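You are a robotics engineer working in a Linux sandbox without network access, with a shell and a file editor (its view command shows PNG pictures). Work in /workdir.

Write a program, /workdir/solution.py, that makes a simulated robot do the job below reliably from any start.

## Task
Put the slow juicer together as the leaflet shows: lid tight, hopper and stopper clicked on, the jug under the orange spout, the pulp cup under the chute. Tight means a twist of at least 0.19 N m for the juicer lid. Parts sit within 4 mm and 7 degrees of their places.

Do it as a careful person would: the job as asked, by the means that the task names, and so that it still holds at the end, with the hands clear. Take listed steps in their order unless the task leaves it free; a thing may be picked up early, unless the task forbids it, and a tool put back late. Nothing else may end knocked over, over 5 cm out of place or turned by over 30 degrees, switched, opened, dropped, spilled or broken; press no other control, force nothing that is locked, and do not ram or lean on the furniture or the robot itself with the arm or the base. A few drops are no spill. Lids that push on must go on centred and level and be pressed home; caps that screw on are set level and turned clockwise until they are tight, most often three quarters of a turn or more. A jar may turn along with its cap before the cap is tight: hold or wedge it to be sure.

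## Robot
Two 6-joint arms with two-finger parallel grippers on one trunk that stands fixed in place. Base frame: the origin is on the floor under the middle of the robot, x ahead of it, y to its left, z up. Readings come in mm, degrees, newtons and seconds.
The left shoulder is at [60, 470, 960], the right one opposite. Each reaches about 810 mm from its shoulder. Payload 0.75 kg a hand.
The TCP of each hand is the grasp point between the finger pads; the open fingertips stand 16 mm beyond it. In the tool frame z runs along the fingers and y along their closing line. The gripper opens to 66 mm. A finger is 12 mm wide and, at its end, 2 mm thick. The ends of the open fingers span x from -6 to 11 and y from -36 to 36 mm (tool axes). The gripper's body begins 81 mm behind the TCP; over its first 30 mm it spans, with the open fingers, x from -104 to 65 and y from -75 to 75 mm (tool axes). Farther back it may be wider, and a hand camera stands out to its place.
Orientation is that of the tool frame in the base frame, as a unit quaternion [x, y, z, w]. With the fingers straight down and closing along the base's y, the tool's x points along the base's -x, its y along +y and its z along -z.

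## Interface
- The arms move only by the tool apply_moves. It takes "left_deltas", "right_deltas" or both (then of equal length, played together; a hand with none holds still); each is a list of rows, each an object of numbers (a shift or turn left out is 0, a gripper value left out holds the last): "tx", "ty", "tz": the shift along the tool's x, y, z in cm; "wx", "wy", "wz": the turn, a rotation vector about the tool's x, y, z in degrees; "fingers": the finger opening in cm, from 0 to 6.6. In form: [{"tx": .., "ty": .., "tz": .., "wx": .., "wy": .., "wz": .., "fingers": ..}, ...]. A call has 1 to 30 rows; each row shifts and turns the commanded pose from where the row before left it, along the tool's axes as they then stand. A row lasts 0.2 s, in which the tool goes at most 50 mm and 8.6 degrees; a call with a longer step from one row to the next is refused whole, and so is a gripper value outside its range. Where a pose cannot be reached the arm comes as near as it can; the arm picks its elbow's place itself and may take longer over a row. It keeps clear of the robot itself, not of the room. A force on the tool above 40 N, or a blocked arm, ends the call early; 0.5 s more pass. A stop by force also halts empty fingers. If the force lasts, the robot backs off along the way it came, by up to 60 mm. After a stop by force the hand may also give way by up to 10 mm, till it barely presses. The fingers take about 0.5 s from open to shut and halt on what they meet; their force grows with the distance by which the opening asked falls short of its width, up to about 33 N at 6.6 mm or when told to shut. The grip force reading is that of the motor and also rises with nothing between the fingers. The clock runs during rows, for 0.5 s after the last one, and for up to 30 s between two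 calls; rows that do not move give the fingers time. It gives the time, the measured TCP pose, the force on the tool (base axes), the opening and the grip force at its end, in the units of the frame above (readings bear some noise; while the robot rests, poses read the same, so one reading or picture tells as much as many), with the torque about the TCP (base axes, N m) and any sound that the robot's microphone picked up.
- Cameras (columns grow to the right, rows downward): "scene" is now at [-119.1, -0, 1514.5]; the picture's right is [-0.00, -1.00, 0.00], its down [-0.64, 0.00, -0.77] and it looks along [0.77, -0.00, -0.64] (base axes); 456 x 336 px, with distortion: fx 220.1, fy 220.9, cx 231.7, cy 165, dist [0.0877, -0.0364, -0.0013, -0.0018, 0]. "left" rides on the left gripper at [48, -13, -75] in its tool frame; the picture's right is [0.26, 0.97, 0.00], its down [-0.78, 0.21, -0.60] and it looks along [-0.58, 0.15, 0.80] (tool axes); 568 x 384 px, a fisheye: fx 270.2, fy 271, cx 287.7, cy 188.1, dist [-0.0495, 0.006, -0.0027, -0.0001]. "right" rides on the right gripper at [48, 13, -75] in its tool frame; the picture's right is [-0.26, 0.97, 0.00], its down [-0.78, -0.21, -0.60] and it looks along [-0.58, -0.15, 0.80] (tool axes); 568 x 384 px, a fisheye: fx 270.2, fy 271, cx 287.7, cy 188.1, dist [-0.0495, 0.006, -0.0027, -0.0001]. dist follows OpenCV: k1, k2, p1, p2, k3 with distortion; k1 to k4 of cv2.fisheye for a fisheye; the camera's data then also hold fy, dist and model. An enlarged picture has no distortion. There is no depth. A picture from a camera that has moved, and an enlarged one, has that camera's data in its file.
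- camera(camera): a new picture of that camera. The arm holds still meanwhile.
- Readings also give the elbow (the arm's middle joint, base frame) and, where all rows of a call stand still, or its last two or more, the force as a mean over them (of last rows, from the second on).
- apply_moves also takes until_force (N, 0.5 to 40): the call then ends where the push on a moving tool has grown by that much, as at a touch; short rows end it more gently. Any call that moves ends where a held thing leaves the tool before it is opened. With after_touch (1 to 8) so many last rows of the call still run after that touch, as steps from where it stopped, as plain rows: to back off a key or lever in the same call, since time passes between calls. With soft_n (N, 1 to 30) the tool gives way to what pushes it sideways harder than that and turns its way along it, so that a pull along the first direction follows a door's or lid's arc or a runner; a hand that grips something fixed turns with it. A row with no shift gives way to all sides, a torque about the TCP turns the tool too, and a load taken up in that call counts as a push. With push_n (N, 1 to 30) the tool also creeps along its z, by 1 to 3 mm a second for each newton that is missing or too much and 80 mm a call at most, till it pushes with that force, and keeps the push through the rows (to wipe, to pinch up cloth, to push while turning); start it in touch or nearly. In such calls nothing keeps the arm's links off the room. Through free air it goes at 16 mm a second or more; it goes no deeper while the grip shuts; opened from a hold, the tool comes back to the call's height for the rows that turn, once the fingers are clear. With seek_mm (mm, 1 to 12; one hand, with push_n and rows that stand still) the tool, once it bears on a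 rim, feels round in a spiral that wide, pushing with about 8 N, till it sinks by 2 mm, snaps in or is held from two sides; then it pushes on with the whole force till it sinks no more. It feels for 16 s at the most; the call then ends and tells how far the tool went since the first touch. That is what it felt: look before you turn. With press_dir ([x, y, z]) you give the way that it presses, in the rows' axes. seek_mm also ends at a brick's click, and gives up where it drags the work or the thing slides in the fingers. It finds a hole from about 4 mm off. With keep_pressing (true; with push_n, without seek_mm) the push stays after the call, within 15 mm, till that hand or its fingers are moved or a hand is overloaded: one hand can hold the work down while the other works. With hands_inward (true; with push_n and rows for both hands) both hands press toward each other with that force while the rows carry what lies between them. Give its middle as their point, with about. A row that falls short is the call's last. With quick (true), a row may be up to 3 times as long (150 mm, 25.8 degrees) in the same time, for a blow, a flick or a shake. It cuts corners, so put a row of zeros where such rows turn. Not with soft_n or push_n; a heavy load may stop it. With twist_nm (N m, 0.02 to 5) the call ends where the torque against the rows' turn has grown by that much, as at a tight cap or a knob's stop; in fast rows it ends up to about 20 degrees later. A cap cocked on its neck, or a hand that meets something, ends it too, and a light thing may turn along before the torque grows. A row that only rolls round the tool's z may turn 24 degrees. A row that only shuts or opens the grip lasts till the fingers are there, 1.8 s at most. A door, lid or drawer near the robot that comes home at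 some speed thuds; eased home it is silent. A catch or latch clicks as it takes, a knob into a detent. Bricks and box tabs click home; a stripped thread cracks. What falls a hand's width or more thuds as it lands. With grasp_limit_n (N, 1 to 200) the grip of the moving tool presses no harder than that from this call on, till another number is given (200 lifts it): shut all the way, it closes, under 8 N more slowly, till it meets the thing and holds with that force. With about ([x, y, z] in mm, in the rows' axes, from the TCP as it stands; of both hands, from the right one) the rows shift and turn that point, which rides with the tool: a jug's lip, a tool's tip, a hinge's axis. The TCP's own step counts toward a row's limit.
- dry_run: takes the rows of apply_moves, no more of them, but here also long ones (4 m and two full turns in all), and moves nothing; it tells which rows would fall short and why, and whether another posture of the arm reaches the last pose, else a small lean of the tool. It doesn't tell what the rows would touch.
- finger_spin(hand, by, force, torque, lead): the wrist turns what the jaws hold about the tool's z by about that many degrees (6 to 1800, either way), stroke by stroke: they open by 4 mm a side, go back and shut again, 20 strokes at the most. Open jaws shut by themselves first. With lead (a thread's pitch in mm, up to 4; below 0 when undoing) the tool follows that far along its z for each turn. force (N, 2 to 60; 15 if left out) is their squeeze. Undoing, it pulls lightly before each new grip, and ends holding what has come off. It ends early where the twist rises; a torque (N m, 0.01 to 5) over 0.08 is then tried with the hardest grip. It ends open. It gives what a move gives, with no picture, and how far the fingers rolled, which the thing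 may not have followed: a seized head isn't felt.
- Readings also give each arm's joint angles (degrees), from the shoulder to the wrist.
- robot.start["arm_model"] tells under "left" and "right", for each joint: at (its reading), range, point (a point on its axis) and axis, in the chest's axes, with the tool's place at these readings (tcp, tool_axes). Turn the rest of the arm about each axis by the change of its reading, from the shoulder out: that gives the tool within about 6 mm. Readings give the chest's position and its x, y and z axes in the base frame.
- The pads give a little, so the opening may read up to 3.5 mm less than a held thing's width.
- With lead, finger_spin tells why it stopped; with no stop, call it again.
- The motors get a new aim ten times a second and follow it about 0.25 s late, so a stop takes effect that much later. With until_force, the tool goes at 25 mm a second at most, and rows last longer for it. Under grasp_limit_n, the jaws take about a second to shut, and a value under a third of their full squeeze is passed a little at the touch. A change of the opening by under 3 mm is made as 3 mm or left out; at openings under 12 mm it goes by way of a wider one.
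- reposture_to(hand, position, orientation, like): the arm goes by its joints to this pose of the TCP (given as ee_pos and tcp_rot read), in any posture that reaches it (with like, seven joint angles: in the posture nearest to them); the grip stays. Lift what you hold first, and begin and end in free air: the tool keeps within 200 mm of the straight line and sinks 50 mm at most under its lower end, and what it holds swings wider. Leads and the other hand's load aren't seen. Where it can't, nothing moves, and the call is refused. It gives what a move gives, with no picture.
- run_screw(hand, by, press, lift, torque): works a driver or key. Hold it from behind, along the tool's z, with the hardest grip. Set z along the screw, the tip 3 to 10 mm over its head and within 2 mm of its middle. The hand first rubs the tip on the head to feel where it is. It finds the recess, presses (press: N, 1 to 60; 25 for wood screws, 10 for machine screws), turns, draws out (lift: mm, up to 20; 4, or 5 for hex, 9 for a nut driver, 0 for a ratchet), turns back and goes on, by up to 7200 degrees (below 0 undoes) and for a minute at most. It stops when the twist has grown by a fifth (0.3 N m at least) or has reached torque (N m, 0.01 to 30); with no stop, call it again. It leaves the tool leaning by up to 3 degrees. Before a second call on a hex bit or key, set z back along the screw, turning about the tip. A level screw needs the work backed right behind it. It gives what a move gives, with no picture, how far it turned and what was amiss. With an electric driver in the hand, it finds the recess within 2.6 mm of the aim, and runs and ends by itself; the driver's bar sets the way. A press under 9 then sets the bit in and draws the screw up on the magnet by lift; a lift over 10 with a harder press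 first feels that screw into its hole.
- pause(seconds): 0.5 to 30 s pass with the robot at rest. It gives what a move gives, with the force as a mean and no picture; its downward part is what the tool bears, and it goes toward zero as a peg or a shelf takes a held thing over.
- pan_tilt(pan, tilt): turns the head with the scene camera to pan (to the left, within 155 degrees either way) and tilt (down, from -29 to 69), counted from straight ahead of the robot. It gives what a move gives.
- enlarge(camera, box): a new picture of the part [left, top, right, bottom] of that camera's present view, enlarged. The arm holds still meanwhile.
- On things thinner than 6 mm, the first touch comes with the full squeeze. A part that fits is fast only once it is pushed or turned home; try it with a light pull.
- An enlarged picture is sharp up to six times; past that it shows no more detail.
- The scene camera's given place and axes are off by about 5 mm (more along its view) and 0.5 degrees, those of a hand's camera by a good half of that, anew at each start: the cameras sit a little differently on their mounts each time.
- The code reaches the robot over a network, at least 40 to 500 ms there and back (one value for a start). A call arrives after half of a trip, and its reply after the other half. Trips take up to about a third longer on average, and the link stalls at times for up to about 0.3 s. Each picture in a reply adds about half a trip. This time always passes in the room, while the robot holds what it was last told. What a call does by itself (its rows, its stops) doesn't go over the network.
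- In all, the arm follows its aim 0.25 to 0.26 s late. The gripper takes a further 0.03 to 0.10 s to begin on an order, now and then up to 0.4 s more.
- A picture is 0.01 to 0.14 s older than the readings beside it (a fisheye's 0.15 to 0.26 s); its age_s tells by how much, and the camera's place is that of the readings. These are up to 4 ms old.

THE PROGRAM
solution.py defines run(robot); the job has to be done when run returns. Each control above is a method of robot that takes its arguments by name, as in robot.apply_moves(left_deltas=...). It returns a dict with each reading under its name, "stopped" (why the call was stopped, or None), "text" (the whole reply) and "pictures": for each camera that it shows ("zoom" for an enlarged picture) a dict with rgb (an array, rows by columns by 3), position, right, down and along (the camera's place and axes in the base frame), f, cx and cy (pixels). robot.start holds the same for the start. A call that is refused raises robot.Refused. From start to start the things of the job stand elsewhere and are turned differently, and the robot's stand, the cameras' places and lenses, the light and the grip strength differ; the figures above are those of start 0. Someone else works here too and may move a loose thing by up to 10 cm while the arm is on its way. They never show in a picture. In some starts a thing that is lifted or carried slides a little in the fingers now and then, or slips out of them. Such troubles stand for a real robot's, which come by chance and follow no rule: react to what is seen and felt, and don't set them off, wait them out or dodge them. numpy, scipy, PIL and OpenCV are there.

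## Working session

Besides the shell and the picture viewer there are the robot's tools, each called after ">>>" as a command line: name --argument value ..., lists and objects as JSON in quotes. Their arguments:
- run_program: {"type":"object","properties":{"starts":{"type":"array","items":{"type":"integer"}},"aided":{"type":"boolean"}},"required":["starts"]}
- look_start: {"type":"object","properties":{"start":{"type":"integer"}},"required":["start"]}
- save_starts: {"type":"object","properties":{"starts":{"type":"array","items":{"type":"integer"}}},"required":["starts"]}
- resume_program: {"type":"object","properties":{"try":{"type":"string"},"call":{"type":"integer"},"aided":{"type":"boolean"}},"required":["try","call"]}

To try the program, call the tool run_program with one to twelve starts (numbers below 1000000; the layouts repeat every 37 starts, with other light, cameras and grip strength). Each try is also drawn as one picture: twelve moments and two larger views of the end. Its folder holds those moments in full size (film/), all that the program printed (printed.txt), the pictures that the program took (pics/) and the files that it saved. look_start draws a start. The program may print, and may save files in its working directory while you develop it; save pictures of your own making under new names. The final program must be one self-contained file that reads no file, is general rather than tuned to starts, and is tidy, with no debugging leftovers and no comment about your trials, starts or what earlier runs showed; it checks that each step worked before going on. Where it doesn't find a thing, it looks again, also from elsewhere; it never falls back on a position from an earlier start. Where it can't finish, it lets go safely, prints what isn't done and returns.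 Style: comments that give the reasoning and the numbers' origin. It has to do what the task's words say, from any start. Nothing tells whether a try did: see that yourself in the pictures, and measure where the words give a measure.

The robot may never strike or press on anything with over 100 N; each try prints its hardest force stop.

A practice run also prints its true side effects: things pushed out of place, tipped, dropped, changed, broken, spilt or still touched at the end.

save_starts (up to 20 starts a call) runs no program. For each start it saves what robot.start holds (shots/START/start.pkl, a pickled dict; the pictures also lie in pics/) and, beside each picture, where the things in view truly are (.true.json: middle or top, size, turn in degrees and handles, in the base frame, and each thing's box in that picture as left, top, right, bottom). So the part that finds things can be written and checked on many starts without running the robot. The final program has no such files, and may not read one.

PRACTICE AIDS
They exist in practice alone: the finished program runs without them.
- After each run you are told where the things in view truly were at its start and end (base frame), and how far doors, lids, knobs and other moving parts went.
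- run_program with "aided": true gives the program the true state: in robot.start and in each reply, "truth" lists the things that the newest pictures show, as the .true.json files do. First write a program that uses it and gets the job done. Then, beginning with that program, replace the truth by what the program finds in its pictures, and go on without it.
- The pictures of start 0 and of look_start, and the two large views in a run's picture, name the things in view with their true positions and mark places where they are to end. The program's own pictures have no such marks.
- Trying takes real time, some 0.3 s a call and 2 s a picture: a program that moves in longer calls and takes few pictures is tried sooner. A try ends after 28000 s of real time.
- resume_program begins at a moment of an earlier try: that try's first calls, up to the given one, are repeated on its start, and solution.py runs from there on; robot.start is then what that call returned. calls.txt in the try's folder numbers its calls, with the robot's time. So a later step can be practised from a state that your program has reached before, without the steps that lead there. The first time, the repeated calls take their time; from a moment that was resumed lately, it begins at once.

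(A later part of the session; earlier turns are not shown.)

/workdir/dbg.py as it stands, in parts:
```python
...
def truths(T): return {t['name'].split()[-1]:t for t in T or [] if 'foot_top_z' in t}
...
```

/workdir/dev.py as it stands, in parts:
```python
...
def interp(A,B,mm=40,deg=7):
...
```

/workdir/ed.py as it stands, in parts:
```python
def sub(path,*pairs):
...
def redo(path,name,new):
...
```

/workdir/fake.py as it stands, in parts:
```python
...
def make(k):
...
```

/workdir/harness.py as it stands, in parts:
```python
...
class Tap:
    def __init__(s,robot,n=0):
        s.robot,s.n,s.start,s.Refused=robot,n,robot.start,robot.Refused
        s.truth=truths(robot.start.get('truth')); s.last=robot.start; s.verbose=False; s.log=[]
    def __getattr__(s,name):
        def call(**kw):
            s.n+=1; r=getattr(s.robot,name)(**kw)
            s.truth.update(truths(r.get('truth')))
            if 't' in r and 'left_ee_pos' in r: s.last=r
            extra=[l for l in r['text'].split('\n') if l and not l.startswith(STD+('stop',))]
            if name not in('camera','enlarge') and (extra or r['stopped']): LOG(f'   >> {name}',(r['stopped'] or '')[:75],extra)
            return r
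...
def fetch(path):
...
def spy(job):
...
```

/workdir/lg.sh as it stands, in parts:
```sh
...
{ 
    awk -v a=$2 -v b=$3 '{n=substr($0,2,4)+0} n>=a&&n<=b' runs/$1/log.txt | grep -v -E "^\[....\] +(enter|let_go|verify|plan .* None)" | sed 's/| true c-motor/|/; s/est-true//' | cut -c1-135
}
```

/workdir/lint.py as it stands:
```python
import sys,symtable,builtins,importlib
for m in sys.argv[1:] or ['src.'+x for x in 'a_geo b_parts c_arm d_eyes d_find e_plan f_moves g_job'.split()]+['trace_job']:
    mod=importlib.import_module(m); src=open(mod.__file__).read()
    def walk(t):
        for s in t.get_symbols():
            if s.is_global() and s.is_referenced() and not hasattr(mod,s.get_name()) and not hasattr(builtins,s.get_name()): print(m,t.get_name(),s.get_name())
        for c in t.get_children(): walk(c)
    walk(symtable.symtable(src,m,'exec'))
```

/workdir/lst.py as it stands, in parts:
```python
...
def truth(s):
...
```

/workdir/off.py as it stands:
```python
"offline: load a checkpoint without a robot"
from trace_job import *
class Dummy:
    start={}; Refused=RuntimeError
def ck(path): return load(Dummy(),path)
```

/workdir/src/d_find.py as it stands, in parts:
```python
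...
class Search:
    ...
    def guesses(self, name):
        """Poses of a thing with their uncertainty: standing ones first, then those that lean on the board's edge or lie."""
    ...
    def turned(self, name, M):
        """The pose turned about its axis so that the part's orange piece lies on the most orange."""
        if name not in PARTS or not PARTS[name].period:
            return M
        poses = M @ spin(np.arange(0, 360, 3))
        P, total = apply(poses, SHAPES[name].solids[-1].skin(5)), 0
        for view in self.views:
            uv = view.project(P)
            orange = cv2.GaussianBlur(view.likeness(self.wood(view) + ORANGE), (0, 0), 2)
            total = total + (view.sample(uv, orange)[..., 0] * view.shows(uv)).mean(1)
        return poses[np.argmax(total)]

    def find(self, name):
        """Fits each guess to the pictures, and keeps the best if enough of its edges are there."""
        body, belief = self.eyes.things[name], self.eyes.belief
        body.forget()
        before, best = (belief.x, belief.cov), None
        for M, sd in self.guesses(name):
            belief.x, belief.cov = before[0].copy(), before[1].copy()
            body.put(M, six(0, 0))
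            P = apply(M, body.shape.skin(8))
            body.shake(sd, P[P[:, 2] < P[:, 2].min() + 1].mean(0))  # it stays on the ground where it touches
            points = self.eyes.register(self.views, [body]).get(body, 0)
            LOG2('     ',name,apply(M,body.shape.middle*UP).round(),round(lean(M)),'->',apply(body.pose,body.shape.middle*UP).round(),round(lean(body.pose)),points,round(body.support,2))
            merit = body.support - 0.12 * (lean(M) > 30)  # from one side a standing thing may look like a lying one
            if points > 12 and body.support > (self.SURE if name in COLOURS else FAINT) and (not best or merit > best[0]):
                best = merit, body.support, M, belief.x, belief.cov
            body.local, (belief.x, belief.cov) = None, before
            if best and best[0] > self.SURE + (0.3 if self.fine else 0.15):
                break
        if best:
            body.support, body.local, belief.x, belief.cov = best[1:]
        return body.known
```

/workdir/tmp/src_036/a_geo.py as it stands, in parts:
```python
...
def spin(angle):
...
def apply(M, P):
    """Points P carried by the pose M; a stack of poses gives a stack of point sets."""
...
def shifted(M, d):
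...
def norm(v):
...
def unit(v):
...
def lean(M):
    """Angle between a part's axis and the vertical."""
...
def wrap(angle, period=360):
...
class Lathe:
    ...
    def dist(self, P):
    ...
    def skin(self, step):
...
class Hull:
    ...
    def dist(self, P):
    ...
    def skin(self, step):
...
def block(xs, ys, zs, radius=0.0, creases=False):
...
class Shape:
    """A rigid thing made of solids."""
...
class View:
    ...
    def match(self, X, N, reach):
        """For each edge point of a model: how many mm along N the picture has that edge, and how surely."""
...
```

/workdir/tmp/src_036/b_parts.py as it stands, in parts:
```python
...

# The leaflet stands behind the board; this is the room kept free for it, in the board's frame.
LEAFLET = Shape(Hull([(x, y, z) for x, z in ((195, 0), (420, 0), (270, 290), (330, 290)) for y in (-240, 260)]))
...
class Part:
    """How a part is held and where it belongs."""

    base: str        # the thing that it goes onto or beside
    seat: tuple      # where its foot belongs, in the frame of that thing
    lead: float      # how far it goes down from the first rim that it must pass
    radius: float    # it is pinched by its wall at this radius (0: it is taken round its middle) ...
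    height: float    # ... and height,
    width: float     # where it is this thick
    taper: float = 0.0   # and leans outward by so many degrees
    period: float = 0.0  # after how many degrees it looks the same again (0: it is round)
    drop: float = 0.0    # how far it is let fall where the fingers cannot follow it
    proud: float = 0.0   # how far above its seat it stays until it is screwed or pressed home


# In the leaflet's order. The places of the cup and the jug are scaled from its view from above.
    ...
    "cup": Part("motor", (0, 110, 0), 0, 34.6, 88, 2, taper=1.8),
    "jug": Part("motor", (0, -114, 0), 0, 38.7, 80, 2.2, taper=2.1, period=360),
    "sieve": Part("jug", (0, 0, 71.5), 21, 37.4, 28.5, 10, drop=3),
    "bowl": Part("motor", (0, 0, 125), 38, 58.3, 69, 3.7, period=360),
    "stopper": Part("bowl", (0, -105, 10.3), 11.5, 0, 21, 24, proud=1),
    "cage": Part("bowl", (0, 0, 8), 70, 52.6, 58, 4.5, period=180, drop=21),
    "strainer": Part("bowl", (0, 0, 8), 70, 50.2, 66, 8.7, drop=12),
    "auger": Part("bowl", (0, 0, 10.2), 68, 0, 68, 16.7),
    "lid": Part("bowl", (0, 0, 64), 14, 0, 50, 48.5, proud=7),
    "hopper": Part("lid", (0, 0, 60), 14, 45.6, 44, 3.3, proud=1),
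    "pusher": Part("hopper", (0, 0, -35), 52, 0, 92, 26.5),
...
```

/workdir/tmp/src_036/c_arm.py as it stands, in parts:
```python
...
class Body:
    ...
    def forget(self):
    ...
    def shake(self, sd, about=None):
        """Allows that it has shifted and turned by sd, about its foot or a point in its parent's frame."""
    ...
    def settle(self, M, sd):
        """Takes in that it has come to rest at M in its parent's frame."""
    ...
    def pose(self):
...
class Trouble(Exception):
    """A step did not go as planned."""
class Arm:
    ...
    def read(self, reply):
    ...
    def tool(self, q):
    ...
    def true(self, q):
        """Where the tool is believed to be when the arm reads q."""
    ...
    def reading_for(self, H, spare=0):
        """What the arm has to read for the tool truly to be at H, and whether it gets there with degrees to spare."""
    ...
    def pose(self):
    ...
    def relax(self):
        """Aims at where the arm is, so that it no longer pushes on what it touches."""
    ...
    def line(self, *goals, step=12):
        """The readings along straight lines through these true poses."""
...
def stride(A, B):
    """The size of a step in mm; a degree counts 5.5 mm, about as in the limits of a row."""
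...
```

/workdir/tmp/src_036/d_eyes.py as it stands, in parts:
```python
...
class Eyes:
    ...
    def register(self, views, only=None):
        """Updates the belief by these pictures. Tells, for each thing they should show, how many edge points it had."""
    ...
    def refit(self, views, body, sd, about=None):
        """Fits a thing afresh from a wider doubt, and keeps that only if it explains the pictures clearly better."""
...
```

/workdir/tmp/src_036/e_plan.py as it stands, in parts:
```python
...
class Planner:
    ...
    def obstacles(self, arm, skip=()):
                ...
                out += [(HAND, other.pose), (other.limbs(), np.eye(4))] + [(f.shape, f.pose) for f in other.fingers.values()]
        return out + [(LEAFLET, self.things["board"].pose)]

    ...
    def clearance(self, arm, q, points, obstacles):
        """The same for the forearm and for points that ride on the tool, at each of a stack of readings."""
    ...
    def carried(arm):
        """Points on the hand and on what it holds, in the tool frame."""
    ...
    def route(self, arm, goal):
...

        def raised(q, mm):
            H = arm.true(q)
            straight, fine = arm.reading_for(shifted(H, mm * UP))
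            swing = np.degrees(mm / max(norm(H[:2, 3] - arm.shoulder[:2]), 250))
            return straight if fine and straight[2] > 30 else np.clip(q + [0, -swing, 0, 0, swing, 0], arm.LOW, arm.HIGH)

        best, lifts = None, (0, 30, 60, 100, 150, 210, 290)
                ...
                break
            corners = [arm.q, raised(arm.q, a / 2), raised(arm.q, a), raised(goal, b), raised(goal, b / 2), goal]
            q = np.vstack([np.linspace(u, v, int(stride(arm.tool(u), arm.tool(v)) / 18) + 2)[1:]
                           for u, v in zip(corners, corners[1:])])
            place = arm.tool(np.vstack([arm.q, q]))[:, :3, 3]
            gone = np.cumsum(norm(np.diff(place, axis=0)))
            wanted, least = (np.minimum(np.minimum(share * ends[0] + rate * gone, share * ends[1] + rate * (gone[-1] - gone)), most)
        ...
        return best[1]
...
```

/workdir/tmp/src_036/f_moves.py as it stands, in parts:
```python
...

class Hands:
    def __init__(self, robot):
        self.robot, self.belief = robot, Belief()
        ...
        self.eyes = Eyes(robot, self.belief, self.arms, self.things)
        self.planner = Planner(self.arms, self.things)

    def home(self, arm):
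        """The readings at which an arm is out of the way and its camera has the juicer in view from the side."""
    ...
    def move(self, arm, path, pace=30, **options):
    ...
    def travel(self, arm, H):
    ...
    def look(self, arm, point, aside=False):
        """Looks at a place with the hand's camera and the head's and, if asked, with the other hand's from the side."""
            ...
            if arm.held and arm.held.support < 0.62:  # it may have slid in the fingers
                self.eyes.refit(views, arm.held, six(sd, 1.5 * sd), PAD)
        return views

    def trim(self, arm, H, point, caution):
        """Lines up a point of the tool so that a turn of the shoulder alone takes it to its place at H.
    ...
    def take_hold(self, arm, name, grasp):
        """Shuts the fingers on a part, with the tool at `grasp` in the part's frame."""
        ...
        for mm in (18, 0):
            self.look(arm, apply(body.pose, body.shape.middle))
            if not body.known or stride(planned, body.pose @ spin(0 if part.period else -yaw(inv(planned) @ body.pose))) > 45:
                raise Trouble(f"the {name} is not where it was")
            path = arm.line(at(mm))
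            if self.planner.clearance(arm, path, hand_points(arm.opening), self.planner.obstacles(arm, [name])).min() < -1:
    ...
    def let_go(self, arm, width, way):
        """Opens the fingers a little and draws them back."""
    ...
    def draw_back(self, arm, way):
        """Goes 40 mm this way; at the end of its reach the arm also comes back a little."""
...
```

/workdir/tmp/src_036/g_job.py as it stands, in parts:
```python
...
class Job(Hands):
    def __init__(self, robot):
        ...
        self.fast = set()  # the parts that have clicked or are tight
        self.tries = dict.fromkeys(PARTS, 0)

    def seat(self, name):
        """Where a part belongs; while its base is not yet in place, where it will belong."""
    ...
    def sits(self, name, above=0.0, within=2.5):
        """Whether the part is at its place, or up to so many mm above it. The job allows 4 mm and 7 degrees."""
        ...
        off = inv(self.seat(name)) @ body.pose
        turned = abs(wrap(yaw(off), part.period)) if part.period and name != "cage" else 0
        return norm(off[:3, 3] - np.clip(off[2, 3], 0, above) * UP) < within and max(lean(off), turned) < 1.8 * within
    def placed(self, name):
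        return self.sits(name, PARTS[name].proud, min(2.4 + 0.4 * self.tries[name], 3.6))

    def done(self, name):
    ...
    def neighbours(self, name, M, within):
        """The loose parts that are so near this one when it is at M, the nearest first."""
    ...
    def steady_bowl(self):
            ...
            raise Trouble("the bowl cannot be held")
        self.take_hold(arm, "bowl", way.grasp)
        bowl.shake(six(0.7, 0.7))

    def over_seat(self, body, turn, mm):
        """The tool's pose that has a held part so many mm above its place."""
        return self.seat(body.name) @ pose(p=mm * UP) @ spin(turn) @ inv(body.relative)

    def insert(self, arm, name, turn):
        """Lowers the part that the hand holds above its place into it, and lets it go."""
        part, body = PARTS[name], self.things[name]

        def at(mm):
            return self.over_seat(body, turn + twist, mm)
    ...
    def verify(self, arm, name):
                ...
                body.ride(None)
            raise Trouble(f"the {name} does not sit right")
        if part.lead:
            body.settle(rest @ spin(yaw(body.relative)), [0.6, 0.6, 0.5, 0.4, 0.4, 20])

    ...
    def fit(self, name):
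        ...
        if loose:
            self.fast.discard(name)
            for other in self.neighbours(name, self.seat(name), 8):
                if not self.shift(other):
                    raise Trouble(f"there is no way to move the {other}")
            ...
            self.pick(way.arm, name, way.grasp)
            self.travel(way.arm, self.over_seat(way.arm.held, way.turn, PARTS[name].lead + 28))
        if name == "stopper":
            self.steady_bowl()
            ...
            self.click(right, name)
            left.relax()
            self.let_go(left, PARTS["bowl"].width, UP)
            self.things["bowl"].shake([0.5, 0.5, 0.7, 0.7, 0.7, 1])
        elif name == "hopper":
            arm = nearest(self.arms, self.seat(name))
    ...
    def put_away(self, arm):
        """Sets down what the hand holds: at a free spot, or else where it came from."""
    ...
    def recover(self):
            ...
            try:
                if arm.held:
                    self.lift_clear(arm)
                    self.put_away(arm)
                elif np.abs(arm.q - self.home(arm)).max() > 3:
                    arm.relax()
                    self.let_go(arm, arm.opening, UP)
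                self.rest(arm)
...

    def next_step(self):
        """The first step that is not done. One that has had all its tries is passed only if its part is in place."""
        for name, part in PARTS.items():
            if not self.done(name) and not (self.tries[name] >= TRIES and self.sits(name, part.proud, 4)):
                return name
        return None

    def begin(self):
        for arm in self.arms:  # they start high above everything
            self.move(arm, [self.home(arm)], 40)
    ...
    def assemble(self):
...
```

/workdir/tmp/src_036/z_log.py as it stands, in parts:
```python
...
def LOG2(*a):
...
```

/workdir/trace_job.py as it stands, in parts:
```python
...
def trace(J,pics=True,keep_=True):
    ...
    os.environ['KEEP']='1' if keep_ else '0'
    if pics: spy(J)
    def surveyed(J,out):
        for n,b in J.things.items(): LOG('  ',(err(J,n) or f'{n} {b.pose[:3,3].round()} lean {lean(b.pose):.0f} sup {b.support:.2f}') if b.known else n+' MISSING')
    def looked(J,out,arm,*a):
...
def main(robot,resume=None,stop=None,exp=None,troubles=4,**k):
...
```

```bash
cd /workdir; cat > tmp/e1.py <<'E'
from ed import *
redo('d_find','find','''
    def find(self, name):
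        """Fits each guess to the pictures, and keeps the best if enough of its edges are there."""
        body, belief = self.eyes.things[name], self.eyes.belief

        def result(bonus=0.0):
            """From one side a standing thing may look like a tilted one, so that has to fit better."""
            merit = body.support + bonus - np.interp(lean(body.pose), (4, 8, 40), (0, 0.04, 0.12))
            return merit, body.support, body.local, belief.x, belief.cov

        before, best = (belief.x, belief.cov), result(0.03) if self.fine else None
        body.forget()
        for M, sd in self.guesses(name):
            belief.x, belief.cov = before[0].copy(), before[1].copy()
            body.put(M, six(0, 0))
            P = apply(M, body.shape.skin(8))
            body.shake(sd, P[P[:, 2] < P[:, 2].min() + 1].mean(0))  # it stays on the ground where it touches
            points = self.eyes.register(self.views, [body]).get(body, 0)
            LOG2('     ',name,apply(M,body.shape.middle*UP).round(),round(lean(M)),'->',apply(body.pose,body.shape.middle*UP).round(),round(lean(body.pose)),points,round(body.support,2))
            if points > 12 and body.support > (self.SURE if name in COLOURS else FAINT) and (not best or result()[0] > best[0]):
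                best = result()
            body.local, (belief.x, belief.cov) = None, before
            if best and best[0] > self.SURE + (0.25 if self.fine else 0.15):
                break
        if best:
            body.support, body.local, belief.x, belief.cov = best[1:]
        return body.known
''')
sub('d_find','''        poses = M @ spin(np.arange(0, 360, 3))''','''        poses = M @ spin(wrap(np.arange(0, PARTS[name].period, 2), PARTS[name].period))''',
'''        P, total = apply(poses, SHAPES[name].solids[-1].skin(5)), 0
''','''        P, total = apply(poses, SHAPES[name].solids[-1].skin(5)), 0
        if PARTS[name].period == 180:
            P = np.concatenate([P, apply(poses @ spin(180), SHAPES[name].solids[-1].skin(5))], 1)
''')
E
./py tmp/e1.py; cat > tmp/t1.py <<'E'
from off import *
import sys,re,glob
for run in sys.argv[1:]:
  L=open(f'runs/{run}/log.txt').read().split('\n')
  for i,l in enumerate(L):
    m=re.match(r'\[ *(\d+)\] +pick \w+ (\w+)',l)
    if not m: continue
    n=m.group(2); c=[int(x[1:5]) for x in L[i+1:i+4] if ' look ' in x]
    if not c: continue
    f=f'runs/{run}/look{c[0]:04d}.pkl'
    if not os.path.exists(f): continue
    J,views=fetch(f); J.eyes.register(views); b=J.things[n]; t=time.process_time()
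    if not b.known or b.parent: continue
    M,s=b.pose,b.support
    if s>0.7 and not PARTS[n].period: continue
    DF.Search(J.eyes,views,apply(b.pose,b.shape.middle)).find(n)
    print(run[-2:],c[0],f'{s:.2f}',gap(M,b.pose).round(),err(J,n)[:90].replace('est-true',''),round(time.process_time()-t))
E
./py tmp/t1.py 036_start0 036_start2 036_start4 > tmp/o1 & ./py tmp/t1.py 036_start5 036_start7 036_start19; wait; cat tmp/o1
```

```text
t5 183 0.75 [0. 0. 0. 0. 0. 0.] jug:  [-0.1  2.7 -0.3] lean 0.1/0 yaw -144.5/-145 foot 756.7/757.0 sup 0.75 1
t5 293 0.79 [0. 0. 0. 0. 0. 0.] bowl:  [-0.4  4.1  0.2] lean 0.0/0 yaw 0.0/0 foot 757.2/757.0 sup 0.79 1
t5 461 0.86 [0. 0. 0. 0. 0. 0.] cage:  [-0.1  4.5  0.2] lean 0.1/0 yaw 179.7/0 foot 757.2/757.0 sup 0.86 1
t7 70 0.74 [0. 0. 0. 0. 0. 0.] jug:  [4.  3.5 0.2] lean 0.4/0 yaw 64.6/65 foot 757.2/757.0 sup 0.74 0
t7 152 0.75 [0. 0. 0. 0. 0. 0.] bowl:  [ 2.9  4.5 -0.1] lean 0.1/0 yaw 0.2/0 foot 756.9/757.0 sup 0.75 1
t7 356 0.87 [0. 0. 0. 0. 0. 0.] cage:  [1.9 5.1 0.1] lean 0.2/0 yaw -179.7/0 foot 757.1/757.0 sup 0.87 1
19 71 0.72 [0. 0. 0. 0. 0. 0.] jug:  [-0.8  3.8  0.2] lean 0.1/0 yaw 89.6/90 foot 757.2/757.0 sup 0.72 2
19 175 0.77 [0. 0. 0. 0. 0. 0.] bowl:  [0.5 3.3 0.2] lean 0.1/0 yaw -0.5/0 foot 757.2/757.0 sup 0.77 1
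19 215 0.43 [-9.  1.  5. -1. 64.  1.] stopper:  [ 4.7  2.2 -0.5] lean 64.3/63 yaw 1.6/-63 foot 749.4/738.0 sup 0.91 1
19 229 0.15 [-4. -2. 11.  1. 89. -1.] stopper:  [ 3.1  1.9 -0.7] lean 89.5/90 yaw -0.8/1 foot 756.2/740.0 sup 0.94 1
19 243 0.40 [-17.  -2.  13.  -3.  93.   2.] stopper:  [ 4.2  1.7 -0.5] lean 93.0/90 yaw 2.9/4 foot 757.2/740.0 sup 0.96 1
19 279 0.39 [  20.   -7.   12.   72.  -87. -104.] stopper:  [ 5.4  5.8 -0.7] lean 91.5/90 yaw 9.0/151 foot 768.6/752.0 sup 0.89 1
t0 93 0.76 [0. 0. 0. 0. 0. 0.] jug:  [-1.2  2.6  0.4] lean 0.2/0 yaw 65.9/66 foot 757.4/757.0 sup 0.76 1
t0 191 0.78 [0. 0. 0. 0. 0. 0.] bowl:  [-2.1  3.7  0.2] lean 0.1/0 yaw 0.2/0 foot 757.2/757.0 sup 0.78 1
t2 97 0.71 [0. 0. 0. 0. 0. 0.] jug:  [ 2.5 -4.1  0.4] lean 0.2/0 yaw 42.7/44 foot 757.4/757.0 sup 0.71 6
t2 227 0.75 [0. 0. 0. 0. 0. 0.] bowl:  [ 4.4 -3.7  0.2] lean 0.1/0 yaw -0.3/0 foot 757.2/757.0 sup 0.75 1
t4 98 0.71 [0. 0. 0. 0. 0. 0.] jug:  [ 9.4 14.2  0.2] lean 0.2/0 yaw 90.0/90 foot 757.1/757.0 sup 0.71 2
t4 219 0.76 [0. 0. 0. 0. 0. 0.] bowl:  [ 6.9 18.1  0.4] lean 0.2/0 yaw 0.7/0 foot 757.4/757.0 sup 0.76 0
t4 442 0.80 [  1.  -0.  -0.  -0.  -0. 170.] cage:  [ 4.9 16.4  0.3] lean 0.1/0 yaw 0.6/0 foot 757.3/757.0 sup 0.85 1
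```

```bash
cd /workdir; cat > tmp/e1.py <<'E'
from ed import *
sub('d_find','result(0.03)','result(0.02)')
sub('b_parts','''# The leaflet stands behind''','''# The beam that bears the shoulders, with the margin that the robot keeps from it (mapped by dry_run).
BEAM = Shape(block((-200, 192), (-700, 700), (0, 846), 15))

# The leaflet stands behind''')
sub('e_plan','''        return out + [(LEAFLET, self.things["board"].pose)]''','''        return out + [(LEAFLET, self.things["board"].pose), (BEAM, np.eye(4))]''',
'''            place = arm.tool(np.vstack([arm.q, q]))[:, :3, 3]
''','''            if np.min(arm.links[:2] @ np.sin(np.radians([q[:, 1], q[:, 1] + q[:, 2]]))) < 120:
                continue  # with the wrist over the shoulder the arm would swing round
            place = arm.tool(np.vstack([arm.q, q]))[:, :3, 3]
''')
sub('f_moves','''            self.look(arm, apply(body.pose, body.shape.middle))
            if not body.known or stride(planned, body.pose @ spin(0 if part.period else -yaw(inv(planned) @ body.pose))) > 45:
                raise Trouble(f"the {name} is not where it was")
''','''            views = self.look(arm, apply(body.pose, body.shape.middle))
            if body.known and body.parent is None and (body.support < 0.7 or part.period):
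                # Close up it may turn out to lie or to be turned otherwise than it seemed from afar.
                Search(self.eyes, views, apply(body.pose, body.shape.middle * UP)).find(name)
            if body.known and not part.period:  # a round part has no turn of its own, so it keeps the planned one
                body.local = body.local @ spin(-yaw(inv(planned) @ body.pose))
            if not body.known or norm(gap(planned, body.pose) / six(45, 15)) > 1:
                raise Trouble(f"the {name} is not where it was")
''',
'''        if arm.held:
            arm.held.shake(six(0.3, 0.4), PAD)
        views''','''        if arm.held:
            arm.held.shake(six(0.3, 0.4), PAD)
        if self.steadied:
            self.steadied.shake(SWAY / 4)
        views''',
'''                self.eyes.refit(views, arm.held, six(sd, 1.5 * sd), PAD)
''','''                self.eyes.refit(views, arm.held, six(sd, 1.5 * sd), PAD)
        if self.steadied and self.steadied.support < 0.65:
            self.eyes.refit(views, self.steadied, SWAY)
''',
'''        self.planner = Planner(self.arms, self.things)
''','''        self.planner = Planner(self.arms, self.things)
        self.steadied = None  # the part that a hand holds still in its place
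''',
'''class Hands:
''','''# How far a hand moves the bowl by holding it: on the motor it has 3 degrees of play, and it lifts on one side.
SWAY = np.array([1.2, 1.2, 1.5, 1.5, 1.5, 2.5])


class Hands:
''')
redo('f_moves','lift_clear','''
    def way_round(self, name, M):
        """The step aside that a thing at M needs before it can rise: under the bowl's outlets there are only 23 mm."""
        bowl = self.things["bowl"]
        if PARTS[name].lead or not bowl.known or lean(M) > 30:
            return None
        roofed = bowl.shape.dist(apply(inv(bowl.pose) @ shifted(M, 35 * UP), SHAPES[name].skin(6))).min() < 3
        return 75 * unit((M - bowl.pose)[:3, 3] * [1, 1, 0]) if roofed and bowl.parent else None

    def lift_clear(self, arm):
        """Goes up until the hand and what it holds are clear of all else."""
        aside = self.way_round(arm.held.name, arm.held.pose)
        if aside is not None:
            self.move(arm, arm.line(shifted(arm.pose, 6 * UP), shifted(arm.pose, 8 * UP + aside)), 10)
        for _ in range(4):
            self.draw_back(arm, UP)
            if self.planner.clearance(arm, arm.q[None], self.planner.carried(arm), self.planner.obstacles(arm))[0] > 10:
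                break
''')
sub('g_job','''        self.take_hold(arm, "bowl", way.grasp)
        bowl.shake(six(0.7, 0.7))
''','''        self.take_hold(arm, "bowl", way.grasp)
        self.steadied = bowl
        bowl.shake(SWAY)

    def release_bowl(self):
        arm, bowl, self.steadied = self.arms[0], self.steadied, None
        arm.relax()
        bowl.shake(SWAY)
        bowl.settle(pose(p=PARTS["bowl"].seat) @ spin(yaw(bowl.relative)), [0.6, 0.6, 0.5, 0.4, 0.4, 20])
        self.let_go(arm, PARTS["bowl"].width, UP)
        self.look(self.arms[1], apply(bowl.pose, bowl.shape.middle))
''',
'''            left.relax()
            self.let_go(left, PARTS["bowl"].width, UP)
            self.things["bowl"].shake([0.5, 0.5, 0.7, 0.7, 0.7, 1])
''','''            self.release_bowl()
''',
'''            self.travel(way.arm, self.over_seat(way.arm.held, way.turn, PARTS[name].lead + 28))
''','''            self.bring(way.arm, name, way.turn)
''',
'''    def insert(self, arm, name, turn):''','''    def bring(self, arm, name, turn):
        """Carries a held part to just above its place."""
        high, low = (self.over_seat(arm.held, turn, PARTS[name].lead + mm) for mm in (28, 10))
        aside = self.way_round(name, self.seat(name))
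        self.travel(arm, high if aside is None else shifted(high, aside))
        if aside is not None:
            self.move(arm, arm.line(shifted(low, aside), low), 10)

    def insert(self, arm, name, turn):''',
'''                    self.put_away(arm)
                elif''','''                    self.put_away(arm)
                elif self.steadied and arm is self.arms[0]:
                    self.release_bowl()
                elif''',
'''        return self.sits(name, PARTS[name].proud, min(2.4 + 0.4 * self.tries[name], 3.6))
''','''        """A part must first be brought well within the limit; after that it is left alone while it is within it."""
        return self.sits(name, PARTS[name].proud, 3.9 if name in self.passed else min(2.2 + 0.4 * self.tries[name], 3.6))
''',
'''        self.tries = dict''','''        self.passed = set()  # the parts that were seen to be in their places
        self.tries = dict''',
'''            raise Trouble(f"the {name} does not sit right")
''','''            raise Trouble(f"the {name} does not sit right")
        self.passed.add(name)
''',
'''            self.fast.discard(name)
''','''            self.fast.discard(name)
            self.passed.discard(name)
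''',
'''        turned = abs(wrap(yaw(off), part.period)) if part.period and name != "cage" else 0''',
'''        turned = abs(wrap(yaw(off), part.period)) if part.period else 0''',
'''self.sits(name, part.proud, 4)):''','''self.sits(name, part.proud, 4 if part.lead else 10)):''')
E
./py tmp/e1.py; grep -n "cage" src/*.py | cut -c1-140; cat fake.py | head -70
```

```text
src/b_parts.py:33:    "cage": Shape(Lathe([(50.4, 50), (54.8, 50.3), (54.8, 61.8, C), (50.3, 62, C)]),
src/b_parts.py:53:           "auger": (-0.75, -0.45, -0.1), "cage": (0.05, 0.35, -0.15), "bowl": (-0.25, 0.25, -0.15),
src/b_parts.py:55:ORANGE = (-0.6, -1.3, 0)  # the last solid of the jug, the bowl and the cage, which shows how they are turned
src/b_parts.py:103:    "cage": Part("bowl", (0, 0, 8), 70, 52.6, 58, 4.5, period=180, drop=21),
"python3 fake.py first last [v]: kinematic dry run of the whole job with perfect knowledge"
import os; os.environ['OMP_NUM_THREADS']=os.environ['OPENBLAS_NUM_THREADS']='1'
import sys,json,glob,traceback
from dbg import *
from src.g_job import *
import src.g_job as G, src.f_moves as F, src.d_eyes as DE, src.c_arm as CA
V=len(sys.argv)>3
START=pickle.load(open('shots/0/start.pkl','rb'))
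def layout(s):
    T={}
    for f in glob.glob(f'shots/{s}/pics/*.true.json'):
        d=json.load(open(f)); T.update(truths(d if isinstance(d,list) else d.get('things',d)))
    return T
LAY=[layout(s) for s in range(20)]
class R:
    start=START; Refused=RuntimeError
W={}
def run_(self,path,pace=30,touching=False,**o):
    J=W['J']; last=self.q; qs=[]
    for g in path:
        qs+=list(np.linspace(last,g,int(stride(self.tool(last),self.tool(g))/15)+2)[1:]); last=g
    qs=np.array(qs)
    if np.any(qs<self.LOW-4)or np.any(qs>self.HIGH+3): W['notes'].append(f'limit@{W["cur"]}{qs.min(0).round()}{qs.max(0).round()}')
    if pace>=25 and not touching and 'motor' in J.things and J.things['motor'].known:
        c=J.planner.clearance(self,qs,J.planner.carried(self),J.planner.obstacles(self))
        if c.min()<3 and W['cur']!='lid' and c.min()<min(c[0],c[-1])-0.5: W['notes'].append(f'close@{W["cur"]} {c.min():.0f}')
    W['n']+=1; W['len']+=len(qs); self.q=np.array(path[-1]); self.reply={'text':'','left_torque':0,'right_torque':0}
    if 'twist_nm' in o:
        W['tw']+=1
        if W['tw']>3: return 'torque'
    if W.get('click') and pace==5: self.snapped=True
def grip(self,opening,rows=2,**o):
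    J=W['J']
    if opening==0:
        P=apply(self.pose,PAD); d,n=min((float(b.shape.dist(apply(inv(b.pose),P[None]))[0]),n) for n,b in J.things.items() if n in PARTS and b.known)
        if n=='lid' or W['cur']=='lid' and norm(P-apply(J.things['lid'].pose,(0,0,50)))<8: n,d='lid',0
        opening=PARTS[n].width if d<3 else 0
    self.opening=opening
    for s,f in self.fingers.items(): f.local=pose(p=(0,s*opening/2,0))
CA.Arm.run=run_; CA.Arm.grip=grip; CA.Arm.relax=lambda s:None
F.Hands.look=lambda s,*a,**k:[]; DE.Eyes.refit=lambda *a,**k:None; DE.Eyes.aim_head=lambda *a:None
F.Hands.survey=lambda s:[s.rest(a) for a in s.arms]
G.LOG=lambda *a:None
def wrapm(cls,name,pre=None,post=None):
    f=getattr(cls,name)
    def g(self,*a,**k):
        if pre: pre(self,*a)
        try: out=f(self,*a,**k)
        finally:
            if name=='click': W['click']=0
        if post: out=post(self,out,*a)
        return out
    setattr(cls,name,g)
wrapm(G.Job,'fit',lambda J,n:W.update(cur=n,low=0))
wrapm(G.Job,'click',lambda J,*a:W.update(click=1))
def sd(J,arm,goal):
    W['notes'].append(f'{arm.held.name[:4]}>{(goal[:2,3]-J.things["motor"].pose[:2,3]).round().astype(int)}')
wrapm(G.Job,'set_down',sd)
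def planned(J,way,name,*a):
    if not a and way and (way.cost>7 or V): W['notes'].append(f'{name} {way.arm.side[0]} {way.cost:.0f}')
    return way
wrapm(G.Job,'way_to_seat',None,planned)
low=F.Hands.lower
def lower(J,arm,at,point,end,*a):
    if W['cur']=='auger' and arm.held and W['low']<15 and norm((arm.held.pose-J.seat('auger'))[:2,3])<5:
        W['low']+=1; J.move(arm,[arm.pressing(at(19),point,-4*UP)],5,touching=True); J.move(arm,[arm.reading_for(at(19))[0]],5,touching=True); return 19
    return low(J,arm,at,point,end,*a)
F.Hands.lower=lower
wrapm(G.Job,'enter',None,lambda J,o,arm,at,point,h:h==0 and J.move(arm,[arm.reading_for(at(0))[0]],3,touching=True))
def say(t):
```

```bash
cd /workdir; cat > tmp/e1.py <<'E'
from ed import *
sub('b_parts','''    proud: float = 0.0   # how far above its seat it stays until it is screwed or pressed home
''','''    proud: float = 0.0   # how far above its seat it stays until it is screwed or pressed home
    under: str = ""      # once this other part is in place, it cannot be taken up again
''',
'taper=2.1, period=360)','taper=2.1, period=360, under="bowl")',
'28.5, 10, drop=3)','28.5, 10, drop=3, under="bowl")',
'69, 3.7, period=360)','69, 3.7, period=360, under="stopper")',
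'period=180, drop=21)','period=180, drop=21, under="strainer")',
'8.7, drop=12)','8.7, drop=12, under="auger")',
'0, 68, 16.7)','0, 68, 16.7, under="lid")',
'48.5, proud=7)','48.5, proud=7, under="hopper")',
'3.3, proud=1)','3.3, proud=1, under="pusher")')
redo('g_job','next_step','''
    def next_step(self):
        """The first step that is to be done. One that has had all its tries is passed if its part is nearly right."""
        for name, part in PARTS.items():
            given_up = self.tries[name] >= TRIES and self.sits(name, part.proud, 4 if part.lead else 10)
            if not (self.done(name) or given_up or part.under in self.passed):
                return name
        return None
''')
sub('g_job','''            for other in self.neighbours(name, self.seat(name), 8):
''','''            riders = [other for other, body in self.things.items() if body.parent is self.things[name]]
            for other in riders + self.neighbours(name, self.seat(name), 8):
''')
sub('harness.py','''            s.truth.update(truths(r.get('truth')))
''','''            new=truths(r.get('truth')); held=[a.held.name for a in getattr(s,'arms',[]) if a.held]
            for k,t in new.items():
                if k in s.truth and k not in held and k not in s.was:
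                    d=np.array(t['centre'])-s.truth[k]['centre']
                    if norm(d)>4 or abs(t['tilt']-s.truth[k]['tilt'])>5: LOG('   MOVED',k,d,'tilt',s.truth[k]['tilt'],t['tilt'])
            s.was=(s.was-set(new))|set(held)
            s.truth.update(new)
''','''s.log=[]''','''s.log=[]; s.was=set()''')
sub('trace_job.py','''    if pics: spy(J)
''','''    if pics: spy(J)
    J.robot.arms=J.arms
''')
E
./py tmp/e1.py; sed -i "s/held=\[a.held.name for a in getattr(s,'arms',\[\]) if a.held\]/held=[a.held.name for a in s.__dict__.get('arms',[]) if a.held]/" harness.py; ./py lint.py | tail -8; cat ff.sh; time bash ff.sh 0 20 2>&1 | cut -c1-200
```

```text
src.b_parts top side
src.b_parts top x
src.b_parts top z
src.b_parts top y
a=$1; b=$2; m=$(( (a+b)/2 ))
(python3 fake.py $a $m $3 > tmp/f0.txt 2>&1 & python3 fake.py $((m+1)) $b $3 > tmp/f1.txt 2>&1; wait); cat tmp/f0.txt tmp/f1.txt
0 [421 -30] 246 12s siev>[ -35 -225]; stop>[-65  95]
1 [421 120] 248 18s siev>[ -35 -225]; stop>[ -65 -180]; hopper r 8
2 [471 -80] 247 28s siev>[ -10 -250]; stop>[-65 145]; cage l 12
3 [371  20] 240 28s stop>[-65 145]; stopper r 12
4 [471 -30] 238 12s stop>[-65 170]
5 [471  70] 238 13s stop>[ -65 -205]
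6 [371 120] 247 4s siev>[ -35 -225]; stop>[ -65 -180]
7 [421  70] 238 6s stop>[ -65 -180]
8 [421  20] 237 20s stop>[-65 120]; stopper r 8
9 [371  20] 248 24s siev>[  15 -225]; stop>[160  -5]
10 [471  70] 239 8s stop>[ -65 -180]
11 [421  20] 73 13s siev>[  15 -250]; stop>[-65  95]; !!stopper: no free way for the right hand.
12 [371 120] 246 5s siev>[ -35 -250]; stop>[ -65 -180]
13 [421 -30] 238 10s stop>[-65 170]
14 [421  70] 247 25s siev>[  15 -225]; stop>[ -65 -205]
15 [371  70] 239 22s stop>[ -65 -205]
16 [421 -30] 247 15s siev>[  15 -250]; stop>[-65 120]
17 [421 -30] 247 14s siev>[ -35 -250]; stop>[-65 170]
18 [371  20] 238 25s stop>[160  -5]
19 [371 -30] 236 22s stop>[160  -5]
20 [421  70] 246 5s siev>[ -35 -225]; stop>[ -65 -180]
real	2m55.991s
user	5m30.696s
sys	0m0.964s
```

```bash
cd /workdir; cat tmp/dr.py; ./py tmp/dr.py 11 2>&1 | tail -20 | cut -c1-220
```

```text
import sys; ks=list(map(int,sys.argv[1:])); sys.argv=['x',0,0,'v']; sys.path.insert(0,'/workdir')
from fake import *
import src.e_plan as EP
r=EP.Planner.route
def route(P,arm,goal):
    try: return r(P,arm,goal)
    except Trouble:
        print(W['cur'],arm.side,arm.held and arm.held.name,arm.q.round(),goal.round(),arm.pose[:3,3].round(),arm.true(goal)[:3,3].round(),'motor',P.things['motor'].pose[:3,3])
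        pts=P.carried(arm)
        for sh,M in P.obstacles(arm):
            c=P.clearance(arm,np.array([arm.q,goal]),pts,[(sh,M)])
            if c.min()<25: print([n for n,s in {**SHAPES,'HAND':HAND,'LEAF':LEAFLET}.items() if s is sh],c)
        raise SystemExit
EP.Planner.route=route
for k in ks:
    J,new=make(k)
    try: J.assemble()
    except SystemExit: pass
stopper right None [ -32.   -1.  101.   33.  100. -120.] [ 73.  68.  36. -41.  58.  76.] [ 306. -490. 1062.] [350. 114. 842.] motor [421.  20. 757.]
['motor'] [25.   19.13]
['bowl'] [25.   21.51]
```

```bash
cd /workdir; cat > tmp/dr2.py <<'E'
import sys; ks=list(map(int,sys.argv[1:])); sys.argv=['x',0,0,'v']; sys.path.insert(0,'/workdir')
from fake import *
import src.e_plan as EP
r=EP.Planner.route
def route(P,arm,goal):
    try: return r(P,arm,goal)
    except Trouble:
        cl=P.clearance
        def c2(arm,q,pts,obs):
            f=cl(arm,q,pts,obs)
            if len(q)>2 and np.random.rand()<0.45:
                k=f.argmin(); who=[(round(float(cl(arm,q[k:k+1],pts,[o])[0])),[n for n,s in {**SHAPES,'HAND':HAND,'LEAF':LEAFLET,'BEAM':BEAM}.items() if s is o[0]]) for o in obs]
                print(len(q),k,f[k].round(),q[k].round(),arm.true(q[k])[:3,3].round(),min(who),arm.true(q)[:,2,3].max().round())
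            return f
        P.clearance=c2
        try: r(P,arm,goal)
        except Trouble: pass
        raise SystemExit
EP.Planner.route=route
for k in ks:
    J,new=make(k)
    try: J.assemble()
    except SystemExit: pass
E
./py tmp/dr2.py 11 2>&1 | tail -20 | cut -c1-220
```

```text
41 34 -38.0 [ 62.  61.  43. -33.  63.  55.] [429.  23. 865.] (-38, ['motor']) 1062.0
42 34 -5.0 [ 64.  59.  37. -33.  68.  54.] [412.  46. 913.] (-5, ['motor']) 1062.0
41 36 -13.0 [ 67.  63.  37. -36.  64.  63.] [393.  70. 883.] (-13, ['motor']) 1092.0
43 32 -2.0 [ 61.  53.  43. -32.  72.  54.] [428.  -2. 947.] (-2, ['bowl']) 1092.0
46 41 -11.0 [ 67.  63.  36. -36.  64.  64.] [392.  72. 886.] (-11, ['motor']) 1162.0
45 34 -2.0 [ 61.  53.  42. -32.  72.  54.] [428.  -1. 951.] (-2, ['bowl']) 1122.0
43 35 8.0 [ 73.  57.  36. -41.  70.  76.] [353.  85. 961.] (8, ['bowl']) 1092.0
48 38 -2.0 [ 64.  55.  39. -35.  71.  61.] [411.  26. 949.] (-2, ['bowl']) 1162.0
46 38 8.0 [ 73.  57.  36. -41.  70.  76.] [353.  85. 961.] (8, ['bowl']) 1122.0
46 37 7.0 [ 73.  56.  36. -41.  71.  76.] [352.  82. 969.] (7, ['bowl']) 1092.0
48 39 7.0 [ 73.  56.  36. -41.  71.  76.] [352.  82. 969.] (7, ['bowl']) 1122.0
50 41 7.0 [ 73.  56.  36. -41.  71.  76.] [352.  82. 969.] (7, ['bowl']) 1162.0
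50 41 7.0 [ 73.  56.  36. -41.  71.  76.] [352.  80. 973.] (7, ['bowl']) 1122.0
```

```bash
cd /workdir; cat > tmp/e1.py <<'E'
from ed import *
sub('e_plan','''        def raised(q, mm):
            H = arm.true(q)
            straight, fine = arm.reading_for(shifted(H, mm * UP))
            swing = np.degrees(mm / max(norm(H[:2, 3] - arm.shoulder[:2]), 250))
            return straight if fine and straight[2] > 30 else np.clip(q + [0, -swing, 0, 0, swing, 0], arm.LOW, arm.HIGH)
''','''        def raised(q, mm, veer):
            H = arm.true(q)
            straight, fine = arm.reading_for(shifted(H, mm * UP))
            swing = np.degrees(mm / max(norm(H[:2, 3] - arm.shoulder[:2]), 250))
            q = straight if fine and straight[2] > 30 else q + [0, -swing, 0, 0, swing, 0]
            return np.clip(q + [veer * swing, 0, 0, 0, 0, 0], arm.LOW, arm.HIGH)

        @functools.cache
        def ascent(end, mm):
            """Two corners on the way up from one end. It veers aside if that keeps it farther from things."""
            ways = [np.array([raised((arm.q, goal)[end], mm * k / 4, veer) for k in (1, 2, 3, 4)]) for veer in (0, 0.2, -0.2)]
            free = [self.clearance(arm, way, points, obstacles).min() for way in ways]
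            return list(ways[np.argmax(np.add(free, [2, 0, 0]))][1::2])
''',
'''[arm.q, raised(arm.q, a / 2), raised(arm.q, a), raised(goal, b), raised(goal, b / 2), goal]''','''[arm.q, *ascent(0, a), *ascent(1, b)[::-1], goal]''')
E
./py tmp/e1.py;  time bash ff.sh 20 59 2>&1 | cut -c1-200 | grep -E "!!|close|limit| [lr] (1[0-9]|[2-9][0-9])|real"; python3 fake.py 11,3 - | cut -c1-200
```

```text
29 [471  70] 246 13s siev>[ -10 -225]; stop>[ -65 -205]; strainer l 12
34 [471 -80] 254 25s siev>[  15 -225]; stop>[-65 170]; cage l 18; cage>[-22 338]
36 [471  20] 248 13s siev>[  15 -250]; stop>[-65  95]; strainer l 12
39 [471  70] 73 44s stra>[102 338]; cage>[-22 338]; !!stopper: there is no way to bring the stopper to its place.
40 [471  20] 249 14s siev>[ -35 -225]; stop>[-65  95]; stopper r 12
50 [471  20] 242 24s stop>[-65 145]; stopper r 14
59 [471  70] 64 26s stra>[102 338]; !!stopper: there is no way to bring the stopper to its place.
11 [421  20] 246 22s siev>[  15 -250]; stop>[-65  95]
3 [371  20] 240 31s stop>[-65 145]; stopper r 12
real	4m54.121s
user	9m28.319s
sys	0m1.432s
```

```bash
cd /workdir; find runs -name 'look*.pkl' -not -path 'runs/036*' -delete; cat > tmp/dev_solution.py <<'E'
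import os, sys
os.environ['OMP_NUM_THREADS']=os.environ['OPENBLAS_NUM_THREADS']='1'
sys.path.insert(0,'/workdir')
from trace_job import *
def run(robot):
    main(robot)
E
cp tmp/dev_solution.py solution.py
```

```text
(no output)
```

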